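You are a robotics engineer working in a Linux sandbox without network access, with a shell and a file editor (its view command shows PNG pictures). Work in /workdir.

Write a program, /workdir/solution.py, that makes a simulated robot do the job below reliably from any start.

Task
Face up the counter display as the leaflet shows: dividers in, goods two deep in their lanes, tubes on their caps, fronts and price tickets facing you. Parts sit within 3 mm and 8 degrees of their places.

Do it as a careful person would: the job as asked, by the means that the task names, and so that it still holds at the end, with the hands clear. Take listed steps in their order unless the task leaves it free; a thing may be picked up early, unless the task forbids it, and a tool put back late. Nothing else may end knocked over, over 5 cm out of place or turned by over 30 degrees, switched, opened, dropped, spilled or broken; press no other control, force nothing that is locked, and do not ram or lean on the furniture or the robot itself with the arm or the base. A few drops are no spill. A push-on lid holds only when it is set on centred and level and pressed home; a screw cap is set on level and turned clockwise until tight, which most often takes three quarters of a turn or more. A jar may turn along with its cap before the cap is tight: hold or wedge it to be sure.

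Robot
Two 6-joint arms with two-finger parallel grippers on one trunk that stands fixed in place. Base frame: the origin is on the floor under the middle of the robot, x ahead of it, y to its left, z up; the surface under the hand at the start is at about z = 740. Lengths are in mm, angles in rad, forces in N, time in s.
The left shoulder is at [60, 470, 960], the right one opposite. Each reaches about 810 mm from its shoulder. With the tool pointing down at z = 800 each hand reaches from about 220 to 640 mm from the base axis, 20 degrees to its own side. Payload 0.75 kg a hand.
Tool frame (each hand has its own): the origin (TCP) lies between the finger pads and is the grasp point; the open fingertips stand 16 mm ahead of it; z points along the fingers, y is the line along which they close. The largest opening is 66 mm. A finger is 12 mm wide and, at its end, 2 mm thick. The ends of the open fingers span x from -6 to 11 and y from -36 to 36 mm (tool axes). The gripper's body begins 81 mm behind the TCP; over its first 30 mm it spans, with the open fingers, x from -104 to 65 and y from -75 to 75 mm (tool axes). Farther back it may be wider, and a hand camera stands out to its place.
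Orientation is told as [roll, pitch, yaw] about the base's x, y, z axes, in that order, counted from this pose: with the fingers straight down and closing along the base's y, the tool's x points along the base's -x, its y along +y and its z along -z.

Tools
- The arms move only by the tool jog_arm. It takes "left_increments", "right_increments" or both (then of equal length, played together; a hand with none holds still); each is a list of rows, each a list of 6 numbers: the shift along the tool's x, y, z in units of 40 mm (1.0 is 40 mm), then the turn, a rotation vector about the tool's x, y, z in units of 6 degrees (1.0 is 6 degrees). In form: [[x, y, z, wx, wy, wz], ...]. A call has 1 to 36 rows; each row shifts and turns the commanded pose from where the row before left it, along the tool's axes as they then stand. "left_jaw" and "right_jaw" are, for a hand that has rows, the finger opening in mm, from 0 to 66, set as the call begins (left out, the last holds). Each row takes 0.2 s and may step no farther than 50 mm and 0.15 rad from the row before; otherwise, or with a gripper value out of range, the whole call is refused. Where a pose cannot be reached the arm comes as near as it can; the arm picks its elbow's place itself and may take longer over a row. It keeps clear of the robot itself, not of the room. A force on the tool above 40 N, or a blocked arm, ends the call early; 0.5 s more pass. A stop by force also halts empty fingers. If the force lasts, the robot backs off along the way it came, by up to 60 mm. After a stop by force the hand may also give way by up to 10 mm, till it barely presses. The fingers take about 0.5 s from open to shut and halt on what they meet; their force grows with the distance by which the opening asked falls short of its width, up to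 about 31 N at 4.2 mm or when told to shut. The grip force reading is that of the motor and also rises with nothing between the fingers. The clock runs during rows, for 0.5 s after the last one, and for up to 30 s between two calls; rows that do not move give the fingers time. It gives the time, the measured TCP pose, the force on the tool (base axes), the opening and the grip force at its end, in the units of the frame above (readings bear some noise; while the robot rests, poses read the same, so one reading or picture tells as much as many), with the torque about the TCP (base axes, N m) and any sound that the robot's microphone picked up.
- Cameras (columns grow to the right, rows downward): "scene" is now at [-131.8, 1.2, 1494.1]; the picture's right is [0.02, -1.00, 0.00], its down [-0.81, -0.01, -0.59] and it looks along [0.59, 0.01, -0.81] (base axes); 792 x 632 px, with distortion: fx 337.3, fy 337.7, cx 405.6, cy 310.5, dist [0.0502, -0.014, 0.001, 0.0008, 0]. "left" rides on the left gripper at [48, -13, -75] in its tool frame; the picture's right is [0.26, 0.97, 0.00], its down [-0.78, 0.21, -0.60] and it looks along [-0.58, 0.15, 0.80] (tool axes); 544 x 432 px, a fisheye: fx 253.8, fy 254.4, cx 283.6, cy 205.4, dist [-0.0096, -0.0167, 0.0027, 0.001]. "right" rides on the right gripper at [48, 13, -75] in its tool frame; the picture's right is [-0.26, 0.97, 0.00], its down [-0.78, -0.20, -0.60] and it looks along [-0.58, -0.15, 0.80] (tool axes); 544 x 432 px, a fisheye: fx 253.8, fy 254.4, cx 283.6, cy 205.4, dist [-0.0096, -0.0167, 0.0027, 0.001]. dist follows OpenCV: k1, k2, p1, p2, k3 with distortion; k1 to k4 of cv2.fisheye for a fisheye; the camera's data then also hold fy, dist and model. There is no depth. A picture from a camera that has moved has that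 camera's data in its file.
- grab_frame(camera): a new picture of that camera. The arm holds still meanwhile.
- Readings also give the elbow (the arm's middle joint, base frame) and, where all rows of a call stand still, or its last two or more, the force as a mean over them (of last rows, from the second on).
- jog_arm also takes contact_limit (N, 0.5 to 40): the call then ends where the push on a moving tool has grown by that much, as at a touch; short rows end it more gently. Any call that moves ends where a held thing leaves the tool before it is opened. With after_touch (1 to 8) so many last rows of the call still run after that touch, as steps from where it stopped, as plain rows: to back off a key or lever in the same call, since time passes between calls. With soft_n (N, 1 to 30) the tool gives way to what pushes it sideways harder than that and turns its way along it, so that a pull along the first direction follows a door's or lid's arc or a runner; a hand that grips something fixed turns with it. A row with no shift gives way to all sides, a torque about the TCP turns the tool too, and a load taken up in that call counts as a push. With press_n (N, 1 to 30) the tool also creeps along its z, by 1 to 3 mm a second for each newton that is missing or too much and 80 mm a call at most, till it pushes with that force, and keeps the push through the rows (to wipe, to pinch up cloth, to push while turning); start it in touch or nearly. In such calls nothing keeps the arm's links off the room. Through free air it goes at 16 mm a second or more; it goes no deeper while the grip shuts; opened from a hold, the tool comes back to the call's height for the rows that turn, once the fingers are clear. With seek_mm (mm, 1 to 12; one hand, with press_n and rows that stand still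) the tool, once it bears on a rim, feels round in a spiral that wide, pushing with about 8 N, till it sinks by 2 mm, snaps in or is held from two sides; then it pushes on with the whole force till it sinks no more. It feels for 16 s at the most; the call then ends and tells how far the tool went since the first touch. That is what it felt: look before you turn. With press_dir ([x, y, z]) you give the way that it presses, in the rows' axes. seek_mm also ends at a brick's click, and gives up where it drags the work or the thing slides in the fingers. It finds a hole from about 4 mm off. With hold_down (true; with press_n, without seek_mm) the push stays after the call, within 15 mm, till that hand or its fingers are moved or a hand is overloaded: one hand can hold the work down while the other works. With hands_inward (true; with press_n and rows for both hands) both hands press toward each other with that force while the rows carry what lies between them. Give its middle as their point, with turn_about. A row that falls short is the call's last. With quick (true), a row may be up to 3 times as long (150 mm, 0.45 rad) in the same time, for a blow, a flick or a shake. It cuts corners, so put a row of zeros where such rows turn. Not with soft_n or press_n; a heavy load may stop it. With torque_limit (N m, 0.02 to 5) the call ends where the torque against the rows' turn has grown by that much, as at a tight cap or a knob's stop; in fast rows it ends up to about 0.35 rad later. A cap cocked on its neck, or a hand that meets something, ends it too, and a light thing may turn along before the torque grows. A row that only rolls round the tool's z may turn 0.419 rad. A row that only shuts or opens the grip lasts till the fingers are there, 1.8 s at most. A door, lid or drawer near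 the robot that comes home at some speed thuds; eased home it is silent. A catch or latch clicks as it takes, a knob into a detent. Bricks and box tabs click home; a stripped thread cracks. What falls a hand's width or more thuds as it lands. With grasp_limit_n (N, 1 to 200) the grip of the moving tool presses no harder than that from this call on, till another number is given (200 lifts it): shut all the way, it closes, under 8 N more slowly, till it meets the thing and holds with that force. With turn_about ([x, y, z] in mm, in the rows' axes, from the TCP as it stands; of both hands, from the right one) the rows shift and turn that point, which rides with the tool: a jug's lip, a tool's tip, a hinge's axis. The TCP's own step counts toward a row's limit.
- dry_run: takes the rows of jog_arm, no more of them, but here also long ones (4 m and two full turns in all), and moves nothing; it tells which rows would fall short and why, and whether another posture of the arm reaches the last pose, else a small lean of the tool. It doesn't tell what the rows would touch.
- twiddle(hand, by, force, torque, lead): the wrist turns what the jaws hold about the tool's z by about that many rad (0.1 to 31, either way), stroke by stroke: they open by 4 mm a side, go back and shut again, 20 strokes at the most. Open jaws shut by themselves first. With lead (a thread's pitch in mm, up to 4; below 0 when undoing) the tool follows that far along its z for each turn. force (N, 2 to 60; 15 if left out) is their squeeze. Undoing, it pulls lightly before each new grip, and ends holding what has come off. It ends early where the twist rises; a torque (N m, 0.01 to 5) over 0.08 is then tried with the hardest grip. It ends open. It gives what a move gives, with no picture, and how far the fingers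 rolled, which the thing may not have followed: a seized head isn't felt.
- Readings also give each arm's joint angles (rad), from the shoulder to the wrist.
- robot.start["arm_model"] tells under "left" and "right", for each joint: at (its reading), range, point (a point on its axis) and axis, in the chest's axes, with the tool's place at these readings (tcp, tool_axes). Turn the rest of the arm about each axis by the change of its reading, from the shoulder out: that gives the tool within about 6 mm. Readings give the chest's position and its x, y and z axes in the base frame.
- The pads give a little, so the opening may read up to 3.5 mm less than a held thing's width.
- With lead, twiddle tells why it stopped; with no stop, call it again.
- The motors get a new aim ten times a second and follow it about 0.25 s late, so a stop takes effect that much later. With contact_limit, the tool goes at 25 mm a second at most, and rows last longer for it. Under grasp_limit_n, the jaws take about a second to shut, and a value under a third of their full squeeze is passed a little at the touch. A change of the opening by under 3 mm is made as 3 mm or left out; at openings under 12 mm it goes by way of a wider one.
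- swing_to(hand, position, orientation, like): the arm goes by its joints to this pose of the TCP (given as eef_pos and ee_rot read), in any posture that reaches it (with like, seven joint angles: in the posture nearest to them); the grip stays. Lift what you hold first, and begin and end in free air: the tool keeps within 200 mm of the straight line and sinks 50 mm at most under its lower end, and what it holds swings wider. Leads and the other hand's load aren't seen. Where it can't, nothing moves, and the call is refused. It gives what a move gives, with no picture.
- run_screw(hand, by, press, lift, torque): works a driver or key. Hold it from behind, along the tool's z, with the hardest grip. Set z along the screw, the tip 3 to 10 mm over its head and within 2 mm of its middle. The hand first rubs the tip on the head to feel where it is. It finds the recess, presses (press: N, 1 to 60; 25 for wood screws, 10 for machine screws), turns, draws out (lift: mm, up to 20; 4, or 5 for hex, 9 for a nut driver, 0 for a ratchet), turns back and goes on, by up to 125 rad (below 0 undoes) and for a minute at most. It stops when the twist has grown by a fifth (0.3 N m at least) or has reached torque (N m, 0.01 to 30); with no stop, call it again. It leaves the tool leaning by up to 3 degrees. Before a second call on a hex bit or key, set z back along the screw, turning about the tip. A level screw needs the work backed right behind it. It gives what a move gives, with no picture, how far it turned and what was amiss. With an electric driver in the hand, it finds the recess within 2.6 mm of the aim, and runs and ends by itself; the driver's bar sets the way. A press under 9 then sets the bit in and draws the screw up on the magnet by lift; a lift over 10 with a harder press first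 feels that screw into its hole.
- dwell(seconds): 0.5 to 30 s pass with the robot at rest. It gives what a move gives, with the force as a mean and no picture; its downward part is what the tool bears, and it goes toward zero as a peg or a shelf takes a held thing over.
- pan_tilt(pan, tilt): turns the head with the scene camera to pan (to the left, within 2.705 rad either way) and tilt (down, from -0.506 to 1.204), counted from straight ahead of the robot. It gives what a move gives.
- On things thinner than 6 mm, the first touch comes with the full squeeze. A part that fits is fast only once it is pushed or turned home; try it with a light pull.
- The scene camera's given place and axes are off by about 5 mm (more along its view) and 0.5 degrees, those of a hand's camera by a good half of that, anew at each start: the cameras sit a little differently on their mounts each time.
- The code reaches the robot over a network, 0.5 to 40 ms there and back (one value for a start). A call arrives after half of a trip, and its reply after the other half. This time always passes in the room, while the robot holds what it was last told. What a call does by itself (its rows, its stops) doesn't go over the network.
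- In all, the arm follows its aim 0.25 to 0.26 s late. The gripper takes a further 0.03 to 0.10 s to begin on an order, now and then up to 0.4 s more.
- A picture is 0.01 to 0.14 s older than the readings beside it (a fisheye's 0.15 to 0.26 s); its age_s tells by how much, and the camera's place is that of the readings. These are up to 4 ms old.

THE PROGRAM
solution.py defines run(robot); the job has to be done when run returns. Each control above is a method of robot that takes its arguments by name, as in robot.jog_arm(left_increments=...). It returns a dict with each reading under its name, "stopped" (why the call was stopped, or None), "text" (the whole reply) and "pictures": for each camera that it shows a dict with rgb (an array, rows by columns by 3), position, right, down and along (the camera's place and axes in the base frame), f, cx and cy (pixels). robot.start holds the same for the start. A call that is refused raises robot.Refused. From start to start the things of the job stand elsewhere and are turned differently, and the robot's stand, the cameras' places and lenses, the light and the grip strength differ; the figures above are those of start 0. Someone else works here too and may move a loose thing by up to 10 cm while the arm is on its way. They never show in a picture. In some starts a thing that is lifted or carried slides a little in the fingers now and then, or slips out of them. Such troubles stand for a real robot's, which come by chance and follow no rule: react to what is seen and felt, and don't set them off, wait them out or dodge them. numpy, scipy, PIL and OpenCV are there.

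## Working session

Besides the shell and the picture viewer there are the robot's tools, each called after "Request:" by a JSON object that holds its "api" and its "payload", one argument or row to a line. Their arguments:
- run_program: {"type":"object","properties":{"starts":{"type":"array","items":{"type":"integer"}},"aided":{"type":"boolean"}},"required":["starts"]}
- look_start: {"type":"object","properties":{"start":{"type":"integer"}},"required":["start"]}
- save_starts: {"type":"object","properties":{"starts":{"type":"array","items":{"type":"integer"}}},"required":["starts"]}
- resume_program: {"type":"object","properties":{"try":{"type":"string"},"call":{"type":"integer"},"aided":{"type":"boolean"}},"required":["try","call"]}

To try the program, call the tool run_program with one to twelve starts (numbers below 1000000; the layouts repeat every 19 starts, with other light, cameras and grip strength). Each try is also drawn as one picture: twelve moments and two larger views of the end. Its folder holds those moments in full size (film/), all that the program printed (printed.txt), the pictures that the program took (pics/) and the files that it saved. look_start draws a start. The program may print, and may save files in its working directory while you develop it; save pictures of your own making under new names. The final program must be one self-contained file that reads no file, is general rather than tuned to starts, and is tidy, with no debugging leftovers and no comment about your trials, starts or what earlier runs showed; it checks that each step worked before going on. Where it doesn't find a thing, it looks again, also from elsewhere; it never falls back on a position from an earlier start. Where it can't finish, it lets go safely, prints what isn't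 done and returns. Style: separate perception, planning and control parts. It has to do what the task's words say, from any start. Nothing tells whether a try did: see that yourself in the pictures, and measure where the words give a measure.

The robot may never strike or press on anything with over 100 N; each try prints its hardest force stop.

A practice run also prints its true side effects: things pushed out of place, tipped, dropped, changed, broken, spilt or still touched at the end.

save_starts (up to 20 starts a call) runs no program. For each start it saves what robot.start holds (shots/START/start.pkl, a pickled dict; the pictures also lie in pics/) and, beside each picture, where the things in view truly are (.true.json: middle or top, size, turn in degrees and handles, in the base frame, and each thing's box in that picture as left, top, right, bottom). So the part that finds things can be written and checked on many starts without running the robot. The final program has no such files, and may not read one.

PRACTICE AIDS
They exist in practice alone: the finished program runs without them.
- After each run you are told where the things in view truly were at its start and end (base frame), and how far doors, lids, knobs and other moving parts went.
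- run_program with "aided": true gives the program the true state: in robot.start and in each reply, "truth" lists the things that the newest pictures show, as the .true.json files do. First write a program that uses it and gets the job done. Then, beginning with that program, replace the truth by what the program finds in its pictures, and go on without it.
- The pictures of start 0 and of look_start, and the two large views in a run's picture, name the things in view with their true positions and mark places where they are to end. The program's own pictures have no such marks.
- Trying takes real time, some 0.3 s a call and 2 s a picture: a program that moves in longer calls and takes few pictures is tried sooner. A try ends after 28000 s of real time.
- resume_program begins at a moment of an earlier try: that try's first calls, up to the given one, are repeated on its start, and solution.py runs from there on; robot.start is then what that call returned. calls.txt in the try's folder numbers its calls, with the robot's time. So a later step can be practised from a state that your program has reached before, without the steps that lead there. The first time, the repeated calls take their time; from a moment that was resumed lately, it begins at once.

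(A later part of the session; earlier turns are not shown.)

```bash
cd /workdir && cat src/b_models.py src/b_things.py
```

```text
# ======================================================================
# Models: the robot
# ======================================================================

TABLE_Z = 740.0
IMAGE_CIRCLE = 274
WALL_COLOUR = np.array([150.0, 152.0, 148.0])
TABLE_COLOUR = (205, 195, 178)
BLACK = (62, 62, 60)
WIDE_OPEN = 66.0
SIDES = {"left": -1.0, "right": 1.0}


def finger_solids(gap):
    tip = [(7.9, 0, 16), (-1.8, 0, 16), (7.9, 1.9, 16), (-1.8, 1.9, 16),
           (19.6, 5.5, -39.5), (19.7, 23.9, -39.5), (-26.9, 6.6, -57), (-26.9, 24, -57)]
    knuckle = [(x, y, z) for y in (6.5, 27) for x, z in
               [(19, -37), (27, -41), (31, -49), (30, -56), (24, -62), (-22, -60), (-22, -52)]]
    carriage = corners((-22.5, 22), (7, 27), (-73, -57))
    return [Solid((np.array(points) + [0, gap / 2, 0]) * [1, side, 1], BLACK, points is tip)
            for side in (1, -1) for points in (tip, knuckle, carriage)]


@lru_cache(None)
def hand_shape(gap):
    """What a hand's own camera sees of it, in the tool frame."""
    return Shape(finger_solids(gap) + [block((-16, 16), (-75, 75), (-99, -72), BLACK, False)])


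@lru_cache(None)
def hand_cloud(hand, gap):
    """The whole gripper with its camera and bracket, in the tool frame."""
    rail = np.vstack([corners((-17, 17), (-76, 76), (-99, -73)), corners((-36, 32), (-25, 25), (-101, -82))])
    bracket = [(x, y, z) for y in (-24, 24) for x, z in [(-95, -91), (-113, -122), (-80, -139), (-35, -110), (-35, -132)]]
    camera = corners((30, 66), SIDES[hand] * np.array([1, 25]), (-94, -71))
    body = [Solid(rail), Solid(bracket), Solid(camera), block((-36, 22), (-20, 20), (-147, -99))]
    fingers = [solid.surface(4 if solid.tracked else 9) for solid in finger_solids(gap)]
    return Cloud(np.vstack(fingers + [solid.surface(11) for solid in body]))


ROBOT_BASE = Body(Shape([block((-300, 188), (-620, 620), (600, 838)), block((-220, -40), (-90, 90), (838, 1600))]
                        + [block((-40, 135), (y - 75, y + 75), (838, 1000)) for y in (-470, 470)]), pose())

UPPER_ARM, FOREARM, WRIST_TO_TOOL = 305.9, 300.0, 199.7
ELBOW_BEND = np.arctan2(60, 300)
JOINT_LOW = np.array([-2.0, -1.6, ELBOW_BEND + 0.22, -2.95, -1.73, -2.95])
JOINT_HIGH = np.array([2.0, 1.21, 2.85, 2.95, 1.9, 2.95])
JOINT_WEIGHT = np.array([1.5, 1.5, 1.0, 0.4, 0.6, 0.35])
ARM_RADII = np.array([45, 45, 45, 45, 38, 36, 36, 38, 42, 42, 42, 36])


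class Kinematics:
    """One arm's geometry. Every method takes single joint vectors or stacks of them."""

    def __init__(self, hand):
        self.hand, self.side = hand, SIDES[hand]
        self.shoulder = np.array([60.0, -470.0 * self.side, 960.0])

    def links(self, q):
        """The elbow, the wrist, the tool pose and the six joint axes."""
        q = np.asarray(q, float)
        waist = turn_z(self.side * q[..., 0])
        elbow = self.shoulder + (waist @ turn_y(q[..., 1] + ELBOW_BEND))[..., 2] * UPPER_ARM
        forearm = waist @ turn_y(q[..., 1] + q[..., 2]) @ turn_z(self.side * q[..., 3])
        wrist = elbow + forearm[..., 2] * FOREARM
        tool = forearm @ turn_y(q[..., 4]) @ turn_z(self.side * q[..., 5])
        axes = np.stack([self.side * waist[..., 2], waist[..., 1], waist[..., 1],
                         self.side * forearm[..., 2], forearm[..., 1], self.side * tool[..., 2]], -2)
        return elbow, wrist, pose(tool, wrist + tool[..., 2] * WRIST_TO_TOOL), axes

    def tool(self, q):
        return self.links(q)[2]

    def jacobian(self, q, point=None):
        """Shift of a point on the tool, and turn of the tool, for each joint (6 x 6)."""
        elbow, wrist, tool, axes = self.links(q)
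        origins = np.array([self.shoulder, self.shoulder, elbow, wrist, wrist, wrist])
        return np.vstack([np.cross(axes, (tool[:3, 3] if point is None else point) - origins).T, axes.T])

    def torques(self, q, payload=0.0):
        """What the arm's weight and a payload in kg put on each joint, in N m."""
        elbow, wrist, tool, _ = self.links(q)
        masses = [(0.8, 0.3 * self.shoulder + 0.7 * elbow, 2), (0.74, 0.43 * elbow + 0.57 * wrist, 3),
                  (0.96, wrist + 85 * tool[:3, 2], 6), (payload, tool[:3, 3], 6)]
        return sum(-9.81e-3 * kg * self.jacobian(q, at)[2] * (np.arange(6) < joints) for kg, at, joints in masses)

    def solve(self, poses):
        """Joint angles for tool poses, one set for each way of bending the wrist; NaN beyond reach."""
        reach = poses[..., :3, 3] - poses[..., :3, 2] * WRIST_TO_TOOL - self.shoulder
        cosine = (np.sum(reach ** 2, -1) - UPPER_ARM ** 2 - FOREARM ** 2) / (2 * UPPER_ARM * FOREARM)
        bend = np.arccos(np.clip(cosine, -1, 1))
        azimuth = np.arctan2(reach[..., 1], reach[..., 0])
        lean = (np.arctan2(np.hypot(reach[..., 0], reach[..., 1]), reach[..., 2])
                - np.arctan2(FOREARM * np.sin(bend), UPPER_ARM + FOREARM * np.cos(bend)))
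        w = np.swapaxes(turn_z(azimuth) @ turn_y(lean + bend), -1, -2) @ poses[..., :3, :3]
        q = np.stack([np.stack([self.side * azimuth, lean - ELBOW_BEND, bend + ELBOW_BEND,
                                self.side * np.arctan2(way * w[..., 1, 2], way * w[..., 0, 2]),
                                way * np.arccos(np.clip(w[..., 2, 2], -1, 1)),
                                self.side * np.arctan2(way * w[..., 2, 1], -way * w[..., 2, 0])], -1)
                      for way in (1, -1)], -2)
        return np.where(np.abs(cosine)[..., None, None] < 1, q, np.nan)

    @staticmethod
    def slack(q):
        """The distance from the nearest joint limit; negative if beyond it or out of reach."""
        return np.nan_to_num(np.minimum(q - JOINT_LOW, JOINT_HIGH - q).min(-1), nan=-1.0)

    def track(self, poses, q):
        """Joint angles along a row of poses, going on from q; None if the arm cannot follow."""
        path = []
        for options in self.solve(np.asarray(poses)):
            jump = np.abs(options - q).max(1)
            if not np.min(jump) < 0.7 or self.slack(options[np.argmin(jump)]) < 0:
                return None
            q = options[np.argmin(jump)]
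            path.append(q)

    def line(self, q, goal, step=8.0):
        """Joint angles along the straight way of the tool from posture q to a goal pose."""
        start = self.tool(q)
        way = difference(goal, start)
        count = 1 + int(max(np.linalg.norm(way[:3]), 200 * np.linalg.norm(way[3:])) / step)
        return self.track(between(start, goal, count), q)


# ======================================================================
# Models: the display and the things that go into it
# ======================================================================
# The display's frame lies on the table under the middle of the ticket rack, x toward the back.
# A thing's frame lies in the middle of its foot, and its front faces -x.

DECK_Z, GROOVE_Z, SLOT_Z = 30.0, 20.0, 18.0
RACK_TOP, RACK_Z = 16.0, 4.0
SLOT_X, GROOVE_X, FRONT_ROW_X, BACK_ROW_X = 81.5, 168.0, 136.8, 193.7
LANE_Y = (120.0, 40.0, -40.0, -120.0)
GROOVE_Y = (80.0, 0.0, -80.0)
RACK_Y = (127.5, 42.5, -42.5, -127.5)
TABLE_X, TABLE_Y = (-128.0, 620.0), (-650.0, 650.0)


def slotted(xs, half_width, zs, colour, slot_xs, slot_ys, half_length):
    """A plate with a row of slots through it."""
    cuts = sorted([-half_width, half_width] + [y + s * half_length for y in slot_ys for s in (-1, 1)])
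    return ([block(ends, (-half_width, half_width), zs, colour) for ends in zip(xs, slot_xs)]
            + [block(slot_xs, ys, zs, colour) for ys in zip(cuts[::2], cuts[1::2])])


def display_shape():
    deck, wall, rack, width = (190, 193, 198), (143, 146, 150), (132, 136, 140), (-165.8, 165.8)
    solids = slotted((106.5, 227.8), 165.8, (0, 29.7), deck, (111.0, 224.0), GROOVE_Y, 9.25)
    solids += slotted((72.2, 106.5), 165.8, (0, 29.7), deck, (77.9, 85.1), LANE_Y, 36.3)
    solids += slotted((-13.9, 13.9), 170.4, (0, 15.9), rack, (-4.5, 4.5), RACK_Y, 37.3)
    solids += [block((109, 226), (-100, 100), (0, 19.6), (157, 161, 167)),
               block((76, 88), (-160, 160), (0, SLOT_Z), (140, 142, 150), False),
               block((-12.2, 12.2), (-192.7, 192.7), (0, 1.5), rack)]
    walls = [block((227.8, 232.7), width, (0, 99.0), wall), block((105.5, 108.25), width, (29.7, 44.9), (188, 203, 213))]
    walls += [block((108.25, 227.8), (162.3 * side, 165.8 * side), (29.7, 74.2), wall) for side in (-1, 1)]
    for y, ink in zip(LANE_Y, [(286, 172, 124), (120, 138, 202), (295, 300, 300), (135, 183, 148)]):
        solids += [block((227.5, 227.8), (y - 37, y + 37), (74.4, 94.5), ink),
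                   block((72.0, 72.2), (y - 37, y + 37), (4.8, 24.8), 0.85 * np.array(ink))]
    hull = [block((72.2, 232.7), width, (0, DECK_Z)), block((-14, 14), (-171, 171), (0, RACK_TOP)),
            block((-13, 13), (-194, 194), (0, 3)), block((165, 191), (-190, 190), (0, 3))]
    return Shape(solids + walls, hull + walls)


DISPLAY = display_shape()
TABLE = Shape([block(TABLE_X, TABLE_Y, (-1, 0), TABLE_COLOUR, False)], [block(TABLE_X, TABLE_Y, (-60, 0))])
CARTONS = Shape([block((462, 620), (side * 255, side * 610), (0, 290), (235, 185, 135), False) for side in (-1, 1)], motley=True)
LEAFLET = Shape([Solid([(x + dx, y, z) for x, z in ((-94, 0), (52, 265)) for dx in (0, 2) for y in (-210, 210)], (300, 300, 297))],
                [Solid([(x, y, z) for x, z in ((-98, 0), (98, 0), (45, 268), (60, 268)) for y in (-213, 213)])], motley=True)


def rectangle(half_width, low, high):
    return np.array([(-half_width, low), (half_width, low), (half_width, high), (-half_width, high)], float)


def ellipse(half_width, low, high, count=32):
    angle = np.arange(count) * 2 * np.pi / count
    return np.c_[half_width * np.cos(angle), (low + high) / 2 + (high - low) / 2 * np.sin(angle)]


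def lotus(half_width, low, high):
    half = np.array([(0, 0.04), (0.4, 0), (0.7, 0.08), (0.9, 0.27), (1, 0.52), (0.68, 0.55), (0.62, 0.86), (0.24, 0.78)])
    return np.vstack([half, [(0, 1)], half[:0:-1] * [-1, 1]]) * [half_width, high - low] + [0, low]


def painter(colour, front, back):
    """A colour function from a ground colour and each face's prints, as (outline in y and z, ink)."""
    sheets = np.full((2, 840, 320, 3), colour, np.float32)
    for sheet, prints in zip(sheets, (front, back)):
        for outline, ink in prints:
            cv2.fillPoly(sheet, [np.rint((outline + [40, 0]) * 4).astype(np.int32)], tuple(map(float, ink)))

    def paint(points):
        column, row = np.clip(np.rint((points[:, 1:] + [40, 0]) * 4), 0, [319, 839]).astype(int).T
        return sheets[(points[:, 0] > 0).astype(int), row, column]
    return paint


def printed_line(outline, depth):
    """A closed outline in y and z laid on the surface x = depth(y, z)."""
    ends = zip(outline, np.roll(outline, -1, 0))
    flat = np.vstack([np.linspace(a, b, 2 + int(np.linalg.norm(b - a) / 6))[:-1] for a, b in ends] + [outline[:1]])
    return np.c_[np.broadcast_to(depth(*flat.T), len(flat)), flat]


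def tube_section(z, width, height):
    """Half the width and half the thickness of a tube at a height."""
    rise = np.clip((z - 24) / (height - 31), 0, 1)
    return 22 + (width / 2 - 22) * rise ** 1.08, 22 - 21 * rise ** 1.85


def tube_shape(width, height, colour, cap, accent, label):
    def rings(levels, count):
        angle = np.arange(count) * 2 * np.pi / count
        wide, thick = tube_section(np.array(levels)[:, None], width, height)
        return np.stack(np.broadcast_arrays(thick * np.cos(angle), wide * np.sin(angle), np.c_[levels]), -1).reshape(-1, 3)

    def depth(y, z):
        wide, thick = tube_section(z, width, height)
        return thick * np.sqrt(np.maximum(1 - (y / wide) ** 2, 0))

    def up(*parts):
        return 24 + (height - 24) * np.array(parts)

    band = (rectangle(40, 0, *up(0.098)), accent)
    oval, leaf = ellipse(0.345 * width, *up(0.276, 0.746)), lotus(0.106 * (height - 24), *up(0.752, 0.885))
    panel, code = rectangle(width / 3, *up(0.115, 0.905)), rectangle(14, *up(0.15, 0.25))
    rim, name, text = ellipse(0.345 * width + 0.6, *up(0.272, 0.75)), rectangle(18, *up(0.49, 0.56)), rectangle(17, *up(0.29, 0.88))
    paint = painter(colour, [band, (rim, accent), (oval, label), (name, 0.72 * np.array(label)), (leaf, accent)],
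                    [band, (panel, label), (text, 0.92 * np.array(label)), (code, (205, 200, 190))])
    crimp = corners((-1.2, 1.2), (-width / 2, width / 2), (height - 7, height))
    solids = [Solid(np.vstack([rings([0.0], 24) * [0.97, 0.97, 1], rings([2.0, 24.0], 24)]), cap),
              Solid(rings(np.linspace(24, height - 7, 8), 24), paint),
              Solid(np.vstack([crimp, corners((-1.2, 1.2), (-20, 20), (height - 40,))]), colour)]
    hull = Solid(np.vstack([rings(np.r_[0, up(0.2, 0.5, 0.75)], 12) * [1.04, 1.01, 1], crimp]))
    marks = [printed_line(outline, lambda y, z: -depth(y, z)) for outline in (oval, leaf)]
    marks += [printed_line(outline, depth) for outline in (panel, code)]
    return Shape(solids, [hull], marks)


def box_shape():
    leaf, code = lotus(18.5, 68, 93), rectangle(18, 14, 35)
    paint = painter((122, 169, 120), [(leaf, (210, 233, 186))], [(code, (203, 205, 186))])
    marks = [printed_line(leaf, lambda y, z: -22), printed_line(code, lambda y, z: 22)]
    return Shape([block((-22, 22), (-25, 25), (0, 135), paint)], marks=marks)


def divider_shape():
    blade = [(end * (43.5 + 11.5 * np.cos(a)), y, 43.5 + 11.5 * np.sin(a))
             for end in (1, -1) for a in np.linspace(0, np.pi / 2, 5) for y in (-1.9, 1.9)]
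    colour = (85, 83, 80)
    return Shape([block((-55, 55), (-7.9, 7.9), (0, 10), colour),
                  Solid(np.vstack([blade, corners((-55, 55), (-1.9, 1.9), (4,))]), colour)])


def ticket_shape(colour):
    screen = rectangle(29, 16, 44)
    return Shape([block((-2.5, 2.5), (-35, 35), (0, 52), painter(colour, [(screen, (200, 198, 182))], []))],
                 marks=[printed_line(screen, lambda y, z: -2.5)])


@dataclass
class Grasp:
    """A tool pose in a thing's frame, with the finger gap around the thing and on it.

    A grasp that steers may be begun at an angle: closing the fingers turns the thing into line.
    """
    pose: np.ndarray
    gap: float
    width: float
    cost: float
    steers: bool = False


def grasps_at(point, azimuths, tilts, gap, width, cost=0.0, steers=False):
    """Grasps with the fingers closing level; the tool leans toward an azimuth, camera uppermost."""
    return [Grasp(pose(turn_z(a * DEG) @ turn_y(-t * DEG) @ turn_x(np.pi), point), gap, width,
                  cost + (t < 0) * 0.4 + abs(wrap(a, 90)) / 60, steers)
            for a in azimuths for t in tilts]


def tube_grasps(width, height):
    wide, thick = tube_section(92, width, height)
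    body = [g for a in range(0, 360, 15) for g in grasps_at(
        (0, 0, 92), (a,), (56, 62, 68, 75, 82), WIDE_OPEN, 2 * np.hypot(wide * np.cos(a * DEG), thick * np.sin(a * DEG)))]
    return (body + grasps_at((0, 0, height + 1), (90, -90), (-25, -12, 0, 12, 25), 28, 6, 0.5, True)
            + grasps_at((0, 0, height - 6), (90, -90), (38, 50, 62, 74, 86), 28, 6, 1.0, True))


def box_grasps():
    tilts = (-25, -12, 0, 12, 25, 38, 50, 62, 74, 86)
    return (grasps_at((0, 0, 116), (0, 180), tilts, WIDE_OPEN, 50) + grasps_at((0, 0, 116), (90, -90), tilts, 62, 44, 0.2))


def divider_grasps():
    return [g for x in (0, -20, 20, -38, 38) for g in grasps_at((x, 0, 47), (0, 180), (-20, 0, 15, 30, 42, 54), 28, 3.8, (x / 30) ** 2)]


def ticket_grasps():
    """Grasps of the top edge with just the fingertips."""
    grasps = [g for y in (0, -18, 18) for tilt in range(-48, 49, 12)
              for g in grasps_at((0, y, 40), (90, -90), (tilt,), 20, 5, abs(y) / 30 + (tilt / 40) ** 2)]
    return [replace(g, pose=g.pose @ pose(None, (0, 0, -16))) for g in grasps]


@dataclass(eq=False)
class Kind:
    """A sort of thing: its looks, how to take it, its mass in kg and the turn after which it looks the same."""
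    name: str
    shape: Shape
    grasps: list
    mass: float
    period: float = 2 * np.pi
    round: bool = False

    @cached_property
    def cloud(self):
        return Cloud(np.vstack([solid.surface(7) for solid in self.shape.hull.solids]))

    @cached_property
    def tools(self):
        return np.array([grasp.pose for grasp in self.grasps])


def tube(name, width, height, mass, *colours):
    body = Body(tube_shape(width, height, *colours), pose())
    grasps = [g for g in tube_grasps(width, height)
              if min(hand_cloud(hand, g.gap).clearance(g.pose[None], [body], 5)[0] for hand in SIDES) > 3]
    return Kind(f"{name} tube", body.shape, grasps, mass, round=True)


DIVIDER = Kind("lane divider", divider_shape(), divider_grasps(), 0.03, np.pi)
GOODS = (tube("orange", 67, 190, 0.1, (276, 150, 78), (105, 115, 93), (105, 125, 98), (284, 264, 228)),
         tube("navy", 70, 200, 0.1, (88, 95, 130), (195, 143, 120), (235, 175, 155), (269, 260, 250)),
         tube("white", 66, 170, 0.1, (282, 282, 266), (123, 100, 78), (140, 180, 120), (246, 262, 229)),
         Kind("green serum box", box_shape(), box_grasps(), 0.1))
TICKETS = tuple(Kind(f"{name} price ticket", ticket_shape(colour), ticket_grasps(), 0.02) for name, colour in
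                [("orange", (245, 150, 100)), ("blue", (88, 102, 165)), ("white", (255, 255, 250)), ("green", (110, 158, 120))])
STOCK = TICKETS + 2 * (GOODS[0], GOODS[1], GOODS[3]) + 3 * (DIVIDER,) + 2 * (GOODS[2],)


@dataclass(eq=False)
class Place:
    """Where a kind of thing belongs, in which step, from how high it is lowered there and how deep it sinks."""
    name: str
    kind: Kind
    local: np.ndarray
    step: int
    lift: float
    depth: float = 0.0


PLACES = ([Place(f"groove {n}", DIVIDER, standing(GROOVE_X, y, GROOVE_Z), 1, 38, DECK_Z - GROOVE_Z) for n, y in enumerate(GROOVE_Y, 1)]
          + [Place(f"{row} of lane {n}", kind, standing(x, y, DECK_Z), step, 56)
             for row, x, step in (("back", BACK_ROW_X, 2), ("front", FRONT_ROW_X, 3))
             for n, (kind, y) in enumerate(zip(GOODS, LANE_Y), 1)]
          + [Place(f"slot {n}", kind, standing(SLOT_X, y, SLOT_Z), 4, 30, DECK_Z - SLOT_Z) for n, (kind, y) in enumerate(zip(TICKETS, LANE_Y), 1)])


@dataclass(eq=False)
class Thing(Body):
    """One of the things of the job; place is set once it has been put there.

    votes is the pictures' evidence for each trial yaw; confirmed tells that a hand's camera has seen it well.
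    """
    kind: Kind = None
    place: Place = None
    missing: bool = False
    votes: np.ndarray = None
    confirmed: bool = False

    @property
    def is_loose(self):
        """Whether it stands on the bare table, where anyone may move it."""
        return self.place is None and self.carrier is None and not self.missing and self.kind not in TICKETS
```

```bash
cd /workdir && cat src/c_vision.py src/c_watch.py
```

```text
# ======================================================================
# Perception: cameras and edge tracking
# ======================================================================

MODEL_ERROR = 0.4
OPPONENT = np.array([[1 / 3, 1 / 3, 1 / 3], [1.0, -1.0, 0.0], [0.6, 0.6, -1.2]], np.float32)


class View:
    """A picture with its lens and the pose of its camera."""

    def __init__(self, picture):
        self.rgb = picture["rgb"].astype(np.float32)
        self.fisheye = picture["model"] == "fisheye"
        self.focal = np.array([picture["f"], picture["fy"]])
        self.middle = np.array([picture["cx"], picture["cy"]])
        self.dist = np.array(picture["dist"], float)
        u, _, vt = np.linalg.svd(np.c_[picture["right"], picture["down"], picture["along"]])
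        self.pose = pose(u @ vt, picture["position"])
        self.gain = np.ones(3)

    def distort(self, xy):
        k, r2 = self.dist, np.sum(xy * xy, -1, keepdims=True)
        if self.fisheye:
            return xy * (1 + r2 * (k[0] + r2 * (k[1] + r2 * (k[2] + r2 * k[3]))))
        r2 = np.minimum(r2, 3.0)
        cross = 2 * xy[..., :1] * xy[..., 1:]
        return (xy * (1 + r2 * (k[0] + r2 * (k[1] + r2 * k[4])))
                + cross * k[[2, 3]] + (r2 + 2 * xy * xy) * k[[3, 2]])

    def pixels(self, points, camera=None):
        camera = self.pose if camera is None else camera
        local = (np.asarray(points, float) - camera[:3, 3]) @ camera[:3, :3]
        if self.fisheye:
            r = np.linalg.norm(local[..., :2], axis=-1, keepdims=True) + 1e-9
            xy = local[..., :2] / r * np.arctan2(r, local[..., 2:])
        else:
            xy = local[..., :2] / np.maximum(local[..., 2:], 1.0)
        return self.distort(xy) * self.focal + self.middle

    def rays(self, pixels):
        seen = (np.asarray(pixels, float) - self.middle) / self.focal
        xy = seen.copy()
        for _ in range(6):
            xy += seen - self.distort(xy)
        if self.fisheye:
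            r = np.linalg.norm(xy, axis=-1, keepdims=True) + 1e-9
            local = np.concatenate([xy / r * np.sin(r), np.cos(r)], -1)
        else:
            local = unit(np.concatenate([xy, np.ones_like(xy[..., :1])], -1))
        return local @ self.pose[:3, :3].T

    def on_level(self, pixels, z):
        rays, eye = self.rays(pixels), self.pose[:3, 3]
        return eye + rays * ((z - eye[2]) / np.minimum(rays[..., 2], -1e-3))[..., None]

    def shows(self, pixels, margin=4):
        size = np.array(self.rgb.shape[1::-1]) - 1
        inside = np.all((pixels > margin) & (pixels < size - margin), -1)
        if self.fisheye:
            inside &= np.linalg.norm(pixels - self.middle, axis=-1) < IMAGE_CIRCLE - margin
        return inside

    def sample(self, pixels):
        """Balanced colours at any array of pixel positions."""
        flat = np.asarray(pixels, np.float32).reshape(len(pixels), -1, 2)
        parts = [cv2.remap(self.rgb, flat[i:i + 30000], None, cv2.INTER_LINEAR, borderMode=cv2.BORDER_REPLICATE)
                 for i in range(0, len(flat), 30000)]
        return np.concatenate(parts).reshape(np.shape(pixels)[:-1] + (3,)) * self.gain.astype(np.float32)

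    def grid(self, step):
        rows, columns = np.mgrid[step // 2:self.rgb.shape[0]:step, step // 2:self.rgb.shape[1]:step]
        return np.stack([columns, rows], -1).astype(float)


def lit(paint, upward):
    """A paint's colour on faces whose normals point so far upward."""
    return paint * (0.6 + 0.4 * np.clip(upward, -0.5, 1))[..., None]


def render(view, bodies, pixels):
    """Depth, expected colour and body index (-1 for none) at a list of pixels."""
    rays, eye = view.rays(pixels), view.pose[:3, 3]
    depth, colour = np.full(len(rays), np.inf), np.tile(WALL_COLOUR, (len(rays), 1))
    owner = np.full(len(rays), -1)
    for index, body in enumerate(bodies):
        rotation = body.pose[:3, :3]
        found, paint, normal = body.shape.cast((eye - body.pose[:3, 3]) @ rotation, rays @ rotation)
        nearer = found < depth
        depth[nearer], colour[nearer], owner[nearer] = found[nearer], lit(paint[nearer], normal[nearer] @ rotation[2]), index
    return depth, colour, owner


def balance(view, bodies):
    """Set the view's colour gains so that its light surfaces look as the models say."""
    pixels = view.grid(16).reshape(-1, 2)
    pixels = pixels[view.shows(pixels)]
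    _, expected, owner = render(view, bodies, pixels)
    view.gain = np.ones(3)
    seen = view.sample(pixels) + 1
    light = (owner >= 0) & (expected.min(1) > 150) & (seen.min(1) > 50)
    if light.sum() > 8:
        view.gain = np.median(expected[light] / seen[light], 0)


@dataclass
class Edges:
    """Points on a body's visible edges, with the colour step expected across each."""
    body: Body
    points: np.ndarray
    pixels: np.ndarray
    normals: np.ndarray
    steps: np.ndarray
    noise: np.ndarray
    found: np.ndarray = None
    weight: np.ndarray = None


def expected_edges(view, body, bodies, spacing=5.0):
    """Sample the edges of one body that the view should show among all the bodies."""
    eye = transform(inverse(body.pose), view.pose[:3, 3])
    ends = np.vstack([body.shape.marks] + [s.points[s.outline(eye)] for s in body.shape.solids if s.tracked])
    length = np.linalg.norm(np.diff(view.pixels(transform(body.pose, ends)), axis=1)[:, 0], axis=1)
    count = np.diff(np.floor(np.cumsum(np.r_[0, np.minimum(length, 700)]) / spacing)).astype(int)
    edge = np.repeat(np.arange(len(ends)), count)
    part = (np.arange(len(edge)) - np.repeat(np.cumsum(count) - count, count) + 0.5) / count[edge]
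    run = ends[edge, 1] - ends[edge, 0]
    points = ends[edge, 0] + run * part[:, None]
    pixels = view.pixels(transform(body.pose, points))
    along = unit(view.pixels(transform(body.pose, points + 0.1 * unit(run))) - pixels)
    normals = along[:, ::-1] * [-1, 1]
    index = np.flatnonzero(view.shows(pixels, 6))
    probes = pixels[index] + np.array([-1.2, 1.2, -0.05, 0.05])[:, None, None] * normals[index]
    depth, colour, _ = render(view, bodies, probes.reshape(-1, 2))
    depth, colour = depth.reshape(4, -1), colour.reshape(4, -1, 3) @ OPPONENT.T
    distance = np.linalg.norm(points[index] - eye, axis=1)
    steps = colour[1] - colour[0]
    crisp = (np.linalg.norm(colour[3] - colour[2], axis=1) > 8) | (edge[index] < len(body.shape.marks))
    good = (crisp & (depth[2:].max(0) > distance - 0.8) & (depth[:2].min(0) > distance - 25)
            & (np.linalg.norm(steps, axis=1) > 10))
    index = index[good]
    noise = np.hypot(1.0, MODEL_ERROR * view.focal[0] / distance[good])
    return Edges(body, points[index], pixels[index], normals[index], steps[good], noise)


def edge_response(view, edges, reach):
    """Offsets across the edges, and at each the strength of a colour step of the expected kind."""
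    offsets = np.arange(-int(2 * reach) - 3, int(2 * reach) + 4) / 2
    across = edges.pixels[:, None] + offsets[:, None] * edges.normals[:, None]
    along = edges.normals[:, None, ::-1] * [1, -1]
    profile = sum(view.sample(across + t * along) for t in (-2, -1, 0, 1, 2)) @ OPPONENT.T / 5
    step = profile[:, 4:] - profile[:, :-4]
    wanted = np.broadcast_to(edges.steps[:, None], step.shape).copy()
    unsure = np.abs(edges.steps[:, 0]) < 0.5 * np.linalg.norm(edges.steps[:, 1:], axis=1) + 30
    wanted[unsure, :, 0] = np.sign(step[unsure, :, 0]) * np.maximum(np.abs(wanted[unsure, :, 0]), 20)
    return offsets[2:-2], np.maximum(np.sum(step * unit(wanted), -1), 0)


def match_edges(view, edges, reach):
    """Find for each edge point the likeliest colour step within its reach."""
    if not len(edges.points):
        edges.found, edges.weight = edges.pixels, np.zeros(0)
        return
    offsets, strength = edge_response(view, edges, reach.max())
    inner = strength[:, 1:-1]
    enough = 0.35 * np.linalg.norm(edges.steps, axis=1, keepdims=True) + 6
    peak = (inner >= strength[:, :-2]) & (inner > strength[:, 2:])
    far = np.abs(offsets[1:-1]) / reach[:, None]
    merit = peak * (far <= 1) * np.tanh(inner / enough) * np.exp(-0.5 * far ** 2)
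    best, rows = merit.argmax(1) + 1, np.arange(len(merit))
    before, top, after = (strength[rows, best + k] for k in (-1, 0, 1))
    fine = np.clip(0.25 * (after - before) / (2 * top - before - after + 1e-6), -0.25, 0.25)
    edges.found = edges.pixels + (offsets[best] + fine)[:, None] * edges.normals
    edges.weight = (merit.max(1) > 0) * np.clip((top - 4) / enough[:, 0], 0, 1)


def best_shift(view, edge_sets, reach):
    """The shift in the picture that lays the expected edges best on real ones."""
    shifts = np.stack(np.meshgrid(*[np.arange(-reach, reach + 1, 2.0)] * 2), -1).reshape(-1, 2)
    smooth = cv2.GaussianBlur(view.rgb * view.gain.astype(np.float32), (0, 0), 1.5) @ OPPONENT.T
    slopes = np.dstack([cv2.Sobel(smooth, -1, 1, 0), cv2.Sobel(smooth, -1, 0, 1)]) / 2
    pixels, normals, steps = (np.vstack([getattr(e, k) for e in edge_sets]) for k in ("pixels", "normals", "steps"))
    if not len(pixels):
        return np.zeros(2)
    keep = slice(None, None, 1 + len(pixels) // 300)
    pixels, normals, steps = pixels[keep], normals[keep], steps[keep]
    at = np.clip(np.rint(pixels[:, None] + shifts), 0, np.array(view.rgb.shape[1::-1]) - 1).astype(int)
    filters = (normals[:, :, None] * unit(steps)[:, None, :]).reshape(-1, 6).astype(np.float32)
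    strength = np.einsum("nsk,nk->ns", slopes[at[..., 1], at[..., 0]], filters)
    size = np.linalg.norm(steps, axis=1, keepdims=True)
    merit = (np.clip(strength / (0.4 * size + 10), -0.3, 1) * np.minimum(size, 60)).sum(0)
    return shifts[np.argmax(merit * (1 - 0.15 * np.sum(shifts ** 2, 1) / reach ** 2))]


@dataclass
class Fit:
    """What an alignment found: its unknowns, their covariance and how well each body fits."""
    x: np.ndarray
    covariance: np.ndarray
    support: dict
    count: dict


def align(sightings, place, covariance, search=0, doubts=(2.0, 1.0, 0.5, 0.2, 0.0)):
    """Fit unknowns x, of mean zero and the given covariance, so that the models' edges lie on the pictures'.

    sightings: (view, bodies to track, all bodies in that view) for each picture.
    place(x) sets the poses of the views and bodies. Each round looks for edges within so many standard
    deviations as its doubt says. With search, a shift of up to so many pixels is sought first.
    """
    prior, probe = np.linalg.inv(covariance), 1e-3 * np.sqrt(np.diag(covariance))
    x = np.zeros(len(prior))

    def across(values):
        place(values)
        return np.concatenate([np.sum(view.pixels(transform(e.body.pose, e.points)) * e.normals, 1) for view, e in sets])

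    for doubt in ((None,) if search else ()) + tuple(doubts):
        place(x)
        sets = [(view, expected_edges(view, body, bodies)) for view, tracked, bodies in sightings for body in tracked]
        ends = np.cumsum([len(e.points) for _, e in sets])[:-1]
        here = across(x)
        slopes = np.stack([(across(x + p * d) - here) / p for p, d in zip(probe, np.eye(len(x)))], 1)
        noise = np.concatenate([e.noise for _, e in sets])
        if doubt is None:
            reach = np.full(len(noise), 10.0)
            for view, _, _ in sightings:
                own = [e for v, e in sets if v is view]
                shift = best_shift(view, own, search)
                for edges in own:
                    edges.found, edges.weight = edges.pixels + shift, np.ones(len(edges.pixels))
        else:
            reach = 2 * noise + doubt * np.minimum(np.sqrt(np.sum(slopes @ covariance * slopes, 1)), 12)
            for (view, edges), part in zip(sets, np.split(reach, ends)):
                match_edges(view, edges, part)
        weight = np.concatenate([e.weight for _, e in sets])
        error = here - np.concatenate([np.sum(e.found * e.normals, 1) for _, e in sets])
        for width in (0.8, 0.6, 0.45, 0.35, 0.3):
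            trust = weight / (1 + (error / (width * reach)) ** 2) ** 2 / (0.6 * reach) ** 2
            information = slopes.T @ (slopes * trust[:, None]) + prior
            step = -np.linalg.solve(information, slopes.T @ (trust * error) + prior @ x)
            x, error = x + step, error + slopes @ step
    place(x)
    support, count = {}, {}
    for (_, edges), good in zip(sets, np.split(weight * (np.abs(error) < 1.2 * noise), ends)):
        support[edges.body] = support.get(edges.body, 0) + good.sum()
        count[edges.body] = count.get(edges.body, 0) + len(good)
    return Fit(x, np.linalg.inv(information), {b: support[b] / max(count[b], 1) for b in count}, count)


# ======================================================================
# Perception: searching a picture by colour
# ======================================================================

SURPRISE, MOTLEY = 9.0, 3.5
YAWS = np.arange(24) * 15 * DEG


def tints(colours):
    """Brightness and a hue vector, such that shade changes mostly the first."""
    opponent = (colours @ OPPONENT.T).astype(np.float32)
    return np.concatenate([np.log(opponent[..., :1] + 30), opponent[..., 1:] / (opponent[..., :1] + 50)], -1)


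def mismatch(seen, expected):
    """How unlike two tints are, in squared tolerances; a hue may be much paler or deeper than expected."""
    strength = np.hypot(expected[..., 1], expected[..., 2]) + 1e-6
    off = seen - expected
    along = (off[..., 1] * expected[..., 1] + off[..., 2] * expected[..., 2]) / strength
    across = (off[..., 1] * expected[..., 2] - off[..., 2] * expected[..., 1]) / strength
    return (off[..., 0] / 0.2) ** 2 + (along / (0.025 + 0.3 * strength)) ** 2 + (across / (0.022 + 0.08 * strength)) ** 2


def most_surprise(shape):
    return MOTLEY if shape.motley else SURPRISE


@dataclass
class Sighting:
    """The best pose of a shape at each trial yaw, and how much of the picture each would explain."""
    poses: np.ndarray
    gains: np.ndarray
    quality: float
    share: float

    @property
    def pose(self):
        return self.poses[np.argmax(self.gains)]


class Search:
    """A picture read against the bodies that are known, to find what else it shows."""

    def __init__(self, view):
        self.view, self.layers = view, {}
        self.seen = tints(view.rgb * view.gain)
        self.grid = view.grid(2) - 0.5
        self.rays = view.rays(self.grid.reshape(-1, 2))
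        self.inside = view.shows(view.grid(1), 2)
        self.depth = self.surprise = None

    def layer(self, body):
        key = body, body.pose.tobytes()
        if key not in self.layers:
            eye, rotation = self.view.pose[:3, 3], body.pose[:3, :3]
            depth, paint, normal = body.shape.cast((eye - body.pose[:3, 3]) @ rotation, self.rays @ rotation)
            hit = np.flatnonzero(np.isfinite(depth))
            self.layers[key] = hit, depth[hit], lit(paint[hit], normal[hit] @ rotation[2])
        return self.layers[key]

    def against(self, bodies):
        """Note how far away these bodies are at each pixel, and how badly they explain its colour."""
        count = len(self.rays)
        depth, colour, most = np.full(count, 1e4), np.tile(WALL_COLOUR, (count, 1)), np.full(count, MOTLEY)
        for body in bodies:
            hit, far, paint = self.layer(body)
            nearer = far < depth[hit]
            hit = hit[nearer]
            depth[hit], colour[hit], most[hit] = far[nearer], paint[nearer], most_surprise(body.shape)

        def image(values, method):
            small = values.reshape(*self.grid.shape[:2], -1).astype(np.float32)
            return cv2.resize(small, self.inside.shape[::-1], interpolation=method)
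        self.depth = image(depth, cv2.INTER_NEAREST) * self.inside
        self.surprise = np.minimum(mismatch(self.seen, tints(image(colour, cv2.INTER_LINEAR))), image(most, cv2.INTER_NEAREST))
        return self

    def lookup(self, points):
        """The pixels of points, and whether they are in plain view."""
        column, row = np.moveaxis(np.clip(np.rint(self.view.pixels(points)), 0, np.array(self.inside.shape[::-1]) - 1).astype(int), -1, 0)
        return (row, column), self.depth[row, column] > np.linalg.norm(points - self.view.pose[:3, 3], axis=-1) - 12

    def score(self, shape, poses, count):
        """For each pose: how much better the picture is explained with the shape there, and its area in view, and in all."""
        points, normals, paint, area = shape.swatches
        points, normals = transform(poses, points[:count]), normals[:count] @ np.swapaxes(poses[..., :3, :3], -1, -2)
        weight = np.maximum(np.sum(normals * unit(self.view.pose[:3, 3] - points), -1), 0) * area / points.shape[-2]
        at, shown = self.lookup(points)
        gain = self.surprise[at] - np.minimum(mismatch(self.seen[at], tints(lit(paint[:count], normals[..., 2]))), most_surprise(shape))
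        return np.sum(weight * shown * gain, -1), np.sum(weight * shown, -1), np.sum(weight, -1)

    def locate(self, shape, spots, yaws, step, rest=np.eye(4)):
        """Where a shape fits best, given spots on a grid of that step; rest is how it lies or stands on a spot."""
        turned = pose(turn_z(yaws)) @ rest
        for trials, count, keep in ((turned[::max(len(yaws) // 8, 1)], 80, 25), (turned, 200, 1)):
            gains = np.array([self.score(shape, shifted(trial, spots), count)[0] for trial in trials])
            spots = spots[np.argsort(-gains.max(0))[:keep]] if keep > 1 else spots[gains.argmax(1)]
        poses = shifted(turned, spots)
        for size in (0.6 * step, 0.3 * step, 0.15 * step):
            poses = shifted(poses[:, None], corners((-size, 0, size), (-size, 0, size), (0,)))
            poses = poses[np.arange(len(poses)), self.score(shape, poses, 700)[0].argmax(1)]
        gains, shown, whole = self.score(shape, poses, 2500)
        best = np.argmax(gains)
        return Sighting(poses, gains, gains[best] / max(shown[best], 1), shown[best] / whole[best])
```

```bash
cd /workdir && cat src/d_belief.py src/d_finder.py
```

```text
# ======================================================================
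# Perception: what is where
# ======================================================================

RESTING = np.array([1, 1, 0.02, 0.0003, 0.0003, 0.015])
FREE = np.array([1, 1, 1, 0.015, 0.015, 0.015])
PINCHED = np.array([1, 0.25, 1, 0.005, 0.015, 0.005])
PICTURE_NOISE = np.array([0.12, 0.12, 0.12, 0.001, 0.001, 0.001])


def freedom(thing):
    """The ways in which a thing may have moved a little: on its foot, in a slot, or between the fingers."""
    if thing.carrier is None:
        return np.diag(FREE if thing.kind in TICKETS or thing.place and thing.place.depth else RESTING)
    lever = np.cross(np.eye(3), thing.local[:3, 3]).T
    about_tcp = np.block([[np.eye(3), lever], [np.zeros((3, 3)), np.eye(3)]])
    return about_tcp * (FREE * [1, 0.4, 1, 1, 1, 1] if thing.kind.round else PINCHED)


class Belief:
    """A Kalman filter over all that is uncertain. Each owner keeps its own mean and is nudged from here."""

    def __init__(self):
        self.rows, self.covariance = {}, np.zeros((0, 0))

    def reset(self, owner, spread):
        if owner not in self.rows:
            self.rows[owner] = len(self.covariance) + np.arange(len(spread))
            self.covariance = np.pad(self.covariance, (0, len(spread)))
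        self.loosen(owner, spread, np.zeros(len(spread)))

    def loosen(self, owner, spread, keep=None):
        """Add doubt, given as standard deviations or as a matrix whose columns are ways to move."""
        rows = self.rows[owner]
        if keep is not None:
            self.covariance[rows] *= keep[:, None]
            self.covariance[:, rows] *= keep
        modes = np.diag(spread) if spread.ndim == 1 else spread
        self.covariance[np.ix_(rows, rows)] += modes @ modes.T

    def project(self, slopes):
        """The map from the state to the owners' pose errors, and their covariance as one picture sees them."""
        projection = np.zeros((6 * len(slopes), len(self.covariance)))
        for index, (owner, slope) in enumerate(slopes.items()):
            projection[6 * index:6 * index + 6, self.rows[owner]] = slope
        return projection, projection @ self.covariance @ projection.T + np.diag(np.tile(PICTURE_NOISE ** 2, len(slopes)))

    def absorb(self, projection, before, fit):
        gain = np.linalg.solve(before, projection @ self.covariance).T
        self.covariance -= gain @ (before - fit.covariance) @ gain.T
        self.covariance = (self.covariance + self.covariance.T) / 2
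        step = gain @ fit.x
        for owner, rows in self.rows.items():
            owner.nudge(step[rows])


class HandSense:
    """Where a hand and its camera truly are: the motors' readings plus errors learned from pictures.

    The errors are the joints' zeros, their bending under load, a shift and turn of the tool, a shift and
    tilt of the shoulder, and a passing part that is forgotten as the arm moves.
    """
    DOUBT = np.r_[0.012, 0.012, 0.018, 0.04, 0.03, 0.05, 0.001, 0.005, 0.006, 0.006, [1.0] * 3, [0.004] * 3,
                  [2.5] * 3, [0.002] * 2, 0.0015, 0.0015, 0.002, 0.003, 0.003, 0.003]
    range = 430.0

    def __init__(self, hand, belief):
        self.name, self.model, self.belief = hand, Kinematics(hand), belief
        self.errors, self.payload = np.zeros(len(self.DOUBT)), 0.0
        self.motors = self.last_seen = np.zeros(6)
        self.body = Body(hand_shape(WIDE_OPEN), pose())
        self.mount = pose()
        belief.reset(self, self.DOUBT)

    def effects(self, q):
        """How each error shows in the joint angles."""
        tool, slope, none = self.model.tool(q), self.model.jacobian(q), np.zeros((3, 3))
        tilts = np.vstack([np.cross(np.eye(3)[:2], tool[:3, 3] - self.model.shoulder).T, np.eye(3)[:, :2]])
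        twists = np.c_[np.block([[tool[:3, :3], none], [none, tool[:3, :3]]]), np.eye(6)[:, :3], tilts]
        weighted = slope.T * [1, 1, 1, 4e4, 4e4, 4e4]
        return np.c_[np.eye(6), np.diag(self.model.torques(q, self.payload))[:, 1:5],
                     np.linalg.solve(weighted @ slope + 30 * np.eye(6), weighted @ twists), np.eye(6)]

    def motors_for(self, q):
        """The readings at which the arm truly has a posture."""
        return q - self.effects(q) @ self.errors

    def update(self):
        self.q = self.motors
        for _ in range(2):
            self.q = self.motors + self.q - self.motors_for(self.q)
        self.body.local = self.model.tool(self.q)

    def nudge(self, step):
        self.errors += step
        self.update()

    def age(self):
        """Forget the passing errors as far as the arm has moved since its last picture."""
        keep = np.ones(len(self.DOUBT))
        keep[-6:] = 0.97 * np.exp(-np.linalg.norm(self.motors - self.last_seen) / 0.6)
        self.belief.loosen(self, self.DOUBT * np.sqrt(1.00002 - keep ** 2), keep)
        self.last_seen = self.motors
        self.nudge(self.errors * (keep - 1))

    def slope(self):
        return self.model.jacobian(self.q) @ self.effects(self.q)

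    def find_mount(self, picture, reading):
        """Place the camera on the hand by the open fingers in its picture."""
        view, fingers = View(picture), Body(hand_shape(WIDE_OPEN), pose())
        view.gain = np.full(3, 190 / np.percentile(view.rgb, 85))
        told = inverse(reading) @ view.pose

        def place(x):
            view.pose = nudged(told, x)
        align([(view, [fingers], [fingers])], place, np.diag(np.repeat([2.0, 0.003], 3) ** 2), 0, (2, 1.5, 1, 0.5, 0.2, 0))
        self.mount = view.pose


class HeadSense:
    """Where the scene camera truly is."""
    name, mount, range = "scene", pose(), np.inf

    def __init__(self, picture, belief):
        self.body = Body(Shape([block((-1, 1), (-1, 1), (-9, -8), BLACK, False)]), View(picture).pose)
        self.nudge = self.body.nudge
        belief.reset(self, np.repeat([5.0, 0.009], 3))

    def age(self):
        pass

    @staticmethod
    def slope():
        return np.eye(6)


class Scene:
    """The display, the things and the rest of the table as the pictures have shown them."""

    def __init__(self):
        self.belief = Belief()
        self.display = Body(DISPLAY, pose())
        self.table = Body(TABLE, pose(), self.display)
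        self.backdrop = [Body(CARTONS, pose(), self.display)]
        self.things = [Thing(kind.shape, pose(), kind=kind, missing=True) for kind in STOCK]

    def bodies(self, but=()):
        return [b for b in [self.display, self.table] + self.backdrop + [t for t in self.things if not t.missing] if b not in but]

    def where(self, place):
        return self.display.pose @ place.local

    def offset(self, thing, place):
        """How far a thing's foot is from a place, and by which angle it is turned or tilted against it."""
        off = inverse(self.where(place)) @ thing.pose
        return np.linalg.norm(off[:3, 3]), max(abs(wrap(yaw_of(off), thing.kind.period)), tilt_of(off))

    def settle(self, body, at, spread):
        """Believe a body to be at a pose, within so many mm, whatever was believed before."""
        body.local = at
        self.belief.reset(body, spread * (freedom(body) if isinstance(body, Thing) else RESTING * [1, 1, 1, 1, 1, 0.15]))

    def fit(self, sense, view, tracked, bodies, search):
        """Align a picture with the models; the scene itself stays as it is."""
        movers = [sense.body] + tracked
        origins = [body.local for body in movers]
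        projection, covariance = self.belief.project({sense: sense.slope(), **{body: np.eye(6) for body in tracked}})

        def place(x):
            for body, origin, step in zip(movers, origins, x.reshape(-1, 6)):
                body.local = nudged(origin, step)
            view.pose = sense.body.pose @ sense.mount
        fit = align([(view, tracked, bodies)], place, covariance, search, (1, 0.6, 0.3, 0.15, 0, 0) if search else (2.2, 1, 0.4, 0, 0))
        place(0 * fit.x)
        return projection, covariance, fit

    def observe(self, sense, view, others=()):
        """Learn from a picture. Gives for each body that should show clearly whether it does."""
        sense.age()
        view.pose = sense.body.pose @ sense.mount
        bodies = self.bodies() + [sense.body, *others]
        balance(view, bodies)
        near = [b for b in [self.display] + self.things
                if b in bodies and np.linalg.norm(b.centre - view.pose[:3, 3]) < sense.range + b.shape.radius]
        tracked = [b for b in near if len(expected_edges(view, b, bodies).points) >= 10]
        for body in tracked:
            if body is not self.display:
                self.belief.loosen(body, 0.15 * freedom(body))
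        seen = {}
        while tracked:
            tries = [self.fit(sense, view, tracked, bodies, 0)]
            if overall(tries[0][2]) < 0.6:
                tries.append(self.fit(sense, view, tracked, bodies, 40))
            projection, covariance, fit = max(tries, key=lambda result: overall(result[2]))
            seen.update({b: fit.support[b] for b in tracked if fit.count[b] >= 20})
            if min(fit.support.values()) >= 0.4:
                self.belief.absorb(projection, covariance, fit)
                break
            tracked = [b for b in tracked if fit.support[b] >= 0.4]
        view.pose = sense.body.pose @ sense.mount
        return seen


def overall(fit):
    return sum(fit.support[b] * n for b, n in fit.count.items()) / max(sum(fit.count.values()), 1)


# ======================================================================
# Perception: finding things
# ======================================================================

WELL_SEEN = 0.5
CLEAR_LEAD = 3000.0
CLOSE_RANGE = 480.0
BARE_TABLE = Body(Shape([block((200, 1000), (-1000, 1000), (700, TABLE_Z), TABLE_COLOUR)]), pose())


def spot_grid(xs, ys, step):
    return corners(np.arange(xs[0], xs[1] + 1, step), np.arange(ys[0], ys[1] + 1, step), (0,))


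def trial_yaws(kind):
    return YAWS[YAWS < kind.period - 0.01]


def is_sure(thing):
    """Whether a thing has been seen from close by, and no other way round fits the pictures nearly as well."""
    if thing.missing or not thing.confirmed or thing.votes is None:
        return thing.confirmed and not thing.missing
    yaws = trial_yaws(thing.kind)
    rivals = np.abs(wrap(yaws - yaws[np.argmax(thing.votes)], thing.kind.period)) > 0.7
    return thing.votes.max() - thing.votes[rivals].max() > CLEAR_LEAD


class Finder:
    """Finds the display and the things in pictures, and notices when a thing is no longer where it was."""

    def __init__(self, scene):
        self.scene = scene

    def find_display(self, sense, view):
        """Look for the display, and the leaflet behind it, in a picture of the whole table."""
        scene = self.scene
        balance(view, [Body(TABLE, standing(380, 0, TABLE_Z))])
        spots = spot_grid((260, 520), (-460, 460), 20) + TABLE_Z * UP
        found = Search(view).against([BARE_TABLE]).locate(DISPLAY, spots, np.linspace(-0.3, 0.3, 7), 20)
        scene.settle(scene.display, found.pose, 15)
        if found.quality < 2 or scene.observe(sense, view).get(scene.display, 0) < 0.6:
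            return False
        spots = transform(scene.display.pose, spot_grid((340, 560), (-260, 260), 20))
        found = Search(view).against(scene.bodies()).locate(LEAFLET, spots, np.linspace(-0.45, 0.45, 15), 20)
        leaflet = Body(LEAFLET, found.pose)

        def place(x):
            leaflet.local = nudged(found.pose, x)
        align([(view, [leaflet], scene.bodies() + [leaflet])], place, np.diag((12 * RESTING * [1, 1, 1, 1, 1, 0.3]) ** 2))
        leaflet.hand_over(scene.display)
        scene.backdrop.append(leaflet)
        return True

    def look(self, sense, view, others=(), thorough=False):
        """Learn from a picture; check again on what fits it badly, or, if thorough, on all that is not sure."""
        scene = self.scene
        seen = scene.observe(sense, view, others)
        doubtful = [thing for thing in scene.things if thing.carrier is None and (
            seen.get(thing, 1) < WELL_SEEN or thorough and not is_sure(thing))]
        if doubtful:
            search, before = Search(view), [(thing.local, thing.missing) for thing in doubtful]
            for thing in sorted(doubtful, key=lambda thing: thing.missing):
                search.against(scene.bodies(but=[thing]) + [sense.body, *others])
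                if not thing.missing and thing.is_loose:
                    self.check(search, thing, seen.get(thing, 0))
                if thing.missing:
                    self.seek(search, thing)
            if any(thing.local is not local or thing.missing != missing for thing, (local, missing) in zip(doubtful, before)):
                seen = scene.observe(sense, view, others)
        for thing in scene.things:
            if view.fisheye and seen.get(thing, 0) >= WELL_SEEN and np.linalg.norm(thing.centre - view.pose[:3, 3]) < CLOSE_RANGE:
                thing.confirmed = True
        return seen

    def check(self, search, thing, support):
        """Weigh which way a loose thing is turned; it counts as missing if it is nowhere near."""
        _, shown, whole = search.score(thing.shape, thing.pose, 500)
        if shown < 0.45 * whole or search.view.fisheye and np.linalg.norm(thing.centre - search.view.pose[:3, 3]) > 1.3 * CLOSE_RANGE:
            return
        span = 4 if support >= WELL_SEEN else 24
        spots = thing.pose[:3, 3] + spot_grid((-span, span), (-span, span), 8)
        yaws = trial_yaws(thing.kind)
        found = search.locate(thing.shape, spots, yaws, 8)
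        if support < WELL_SEEN and found.gains.max() < 0.5 * shown:
            thing.missing = True
            return
        thing.votes = found.gains + (0 if thing.votes is None else thing.votes)
        best = found.poses[np.argmax(thing.votes)]
        if support < WELL_SEEN or abs(wrap(yaw_of(best) - yaw_of(thing.pose), thing.kind.period)) > 0.4:
            self.scene.settle(thing, best, 5)

    def seek(self, search, thing):
        """Look for a missing thing: a ticket in the rack, anything else all over the table."""
        scene, shape = self.scene, thing.shape
        if thing.kind in TICKETS:
            poses = scene.display.pose @ standing(0, np.array(RACK_Y), RACK_Z)
            gains, shown, whole = search.score(shape, poses, 2500)
            best = np.argmax(gains)
            found = Sighting(poses, gains, gains[best] / max(shown[best], 1), shown[best] / whole[best])
        else:
            spots = spot_grid((TABLE_X[0] + 12, 420), (TABLE_Y[0] + 12, TABLE_Y[1] - 12), 10)
            spots = transform(scene.display.pose, spots[DISPLAY.hull.distance(spots + 10 * UP) > 3])
            at, shown = search.lookup(spots[:, None] + np.c_[[0.3, 1.0, 1.4, 1.7]] * shape.centre)
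            spots = spots[(search.surprise[at] * shown).max(1) > 3]
            found = search.locate(shape, spots, trial_yaws(thing.kind), 10) if len(spots) else None
        if found is not None and found.quality > 1.5 and found.share > 0.35:
            thing.missing, thing.confirmed, thing.place = False, False, None
            thing.votes = None if thing.kind in TICKETS else found.gains
            scene.settle(thing, found.pose, 1.5 if thing.kind in TICKETS else 5)
```

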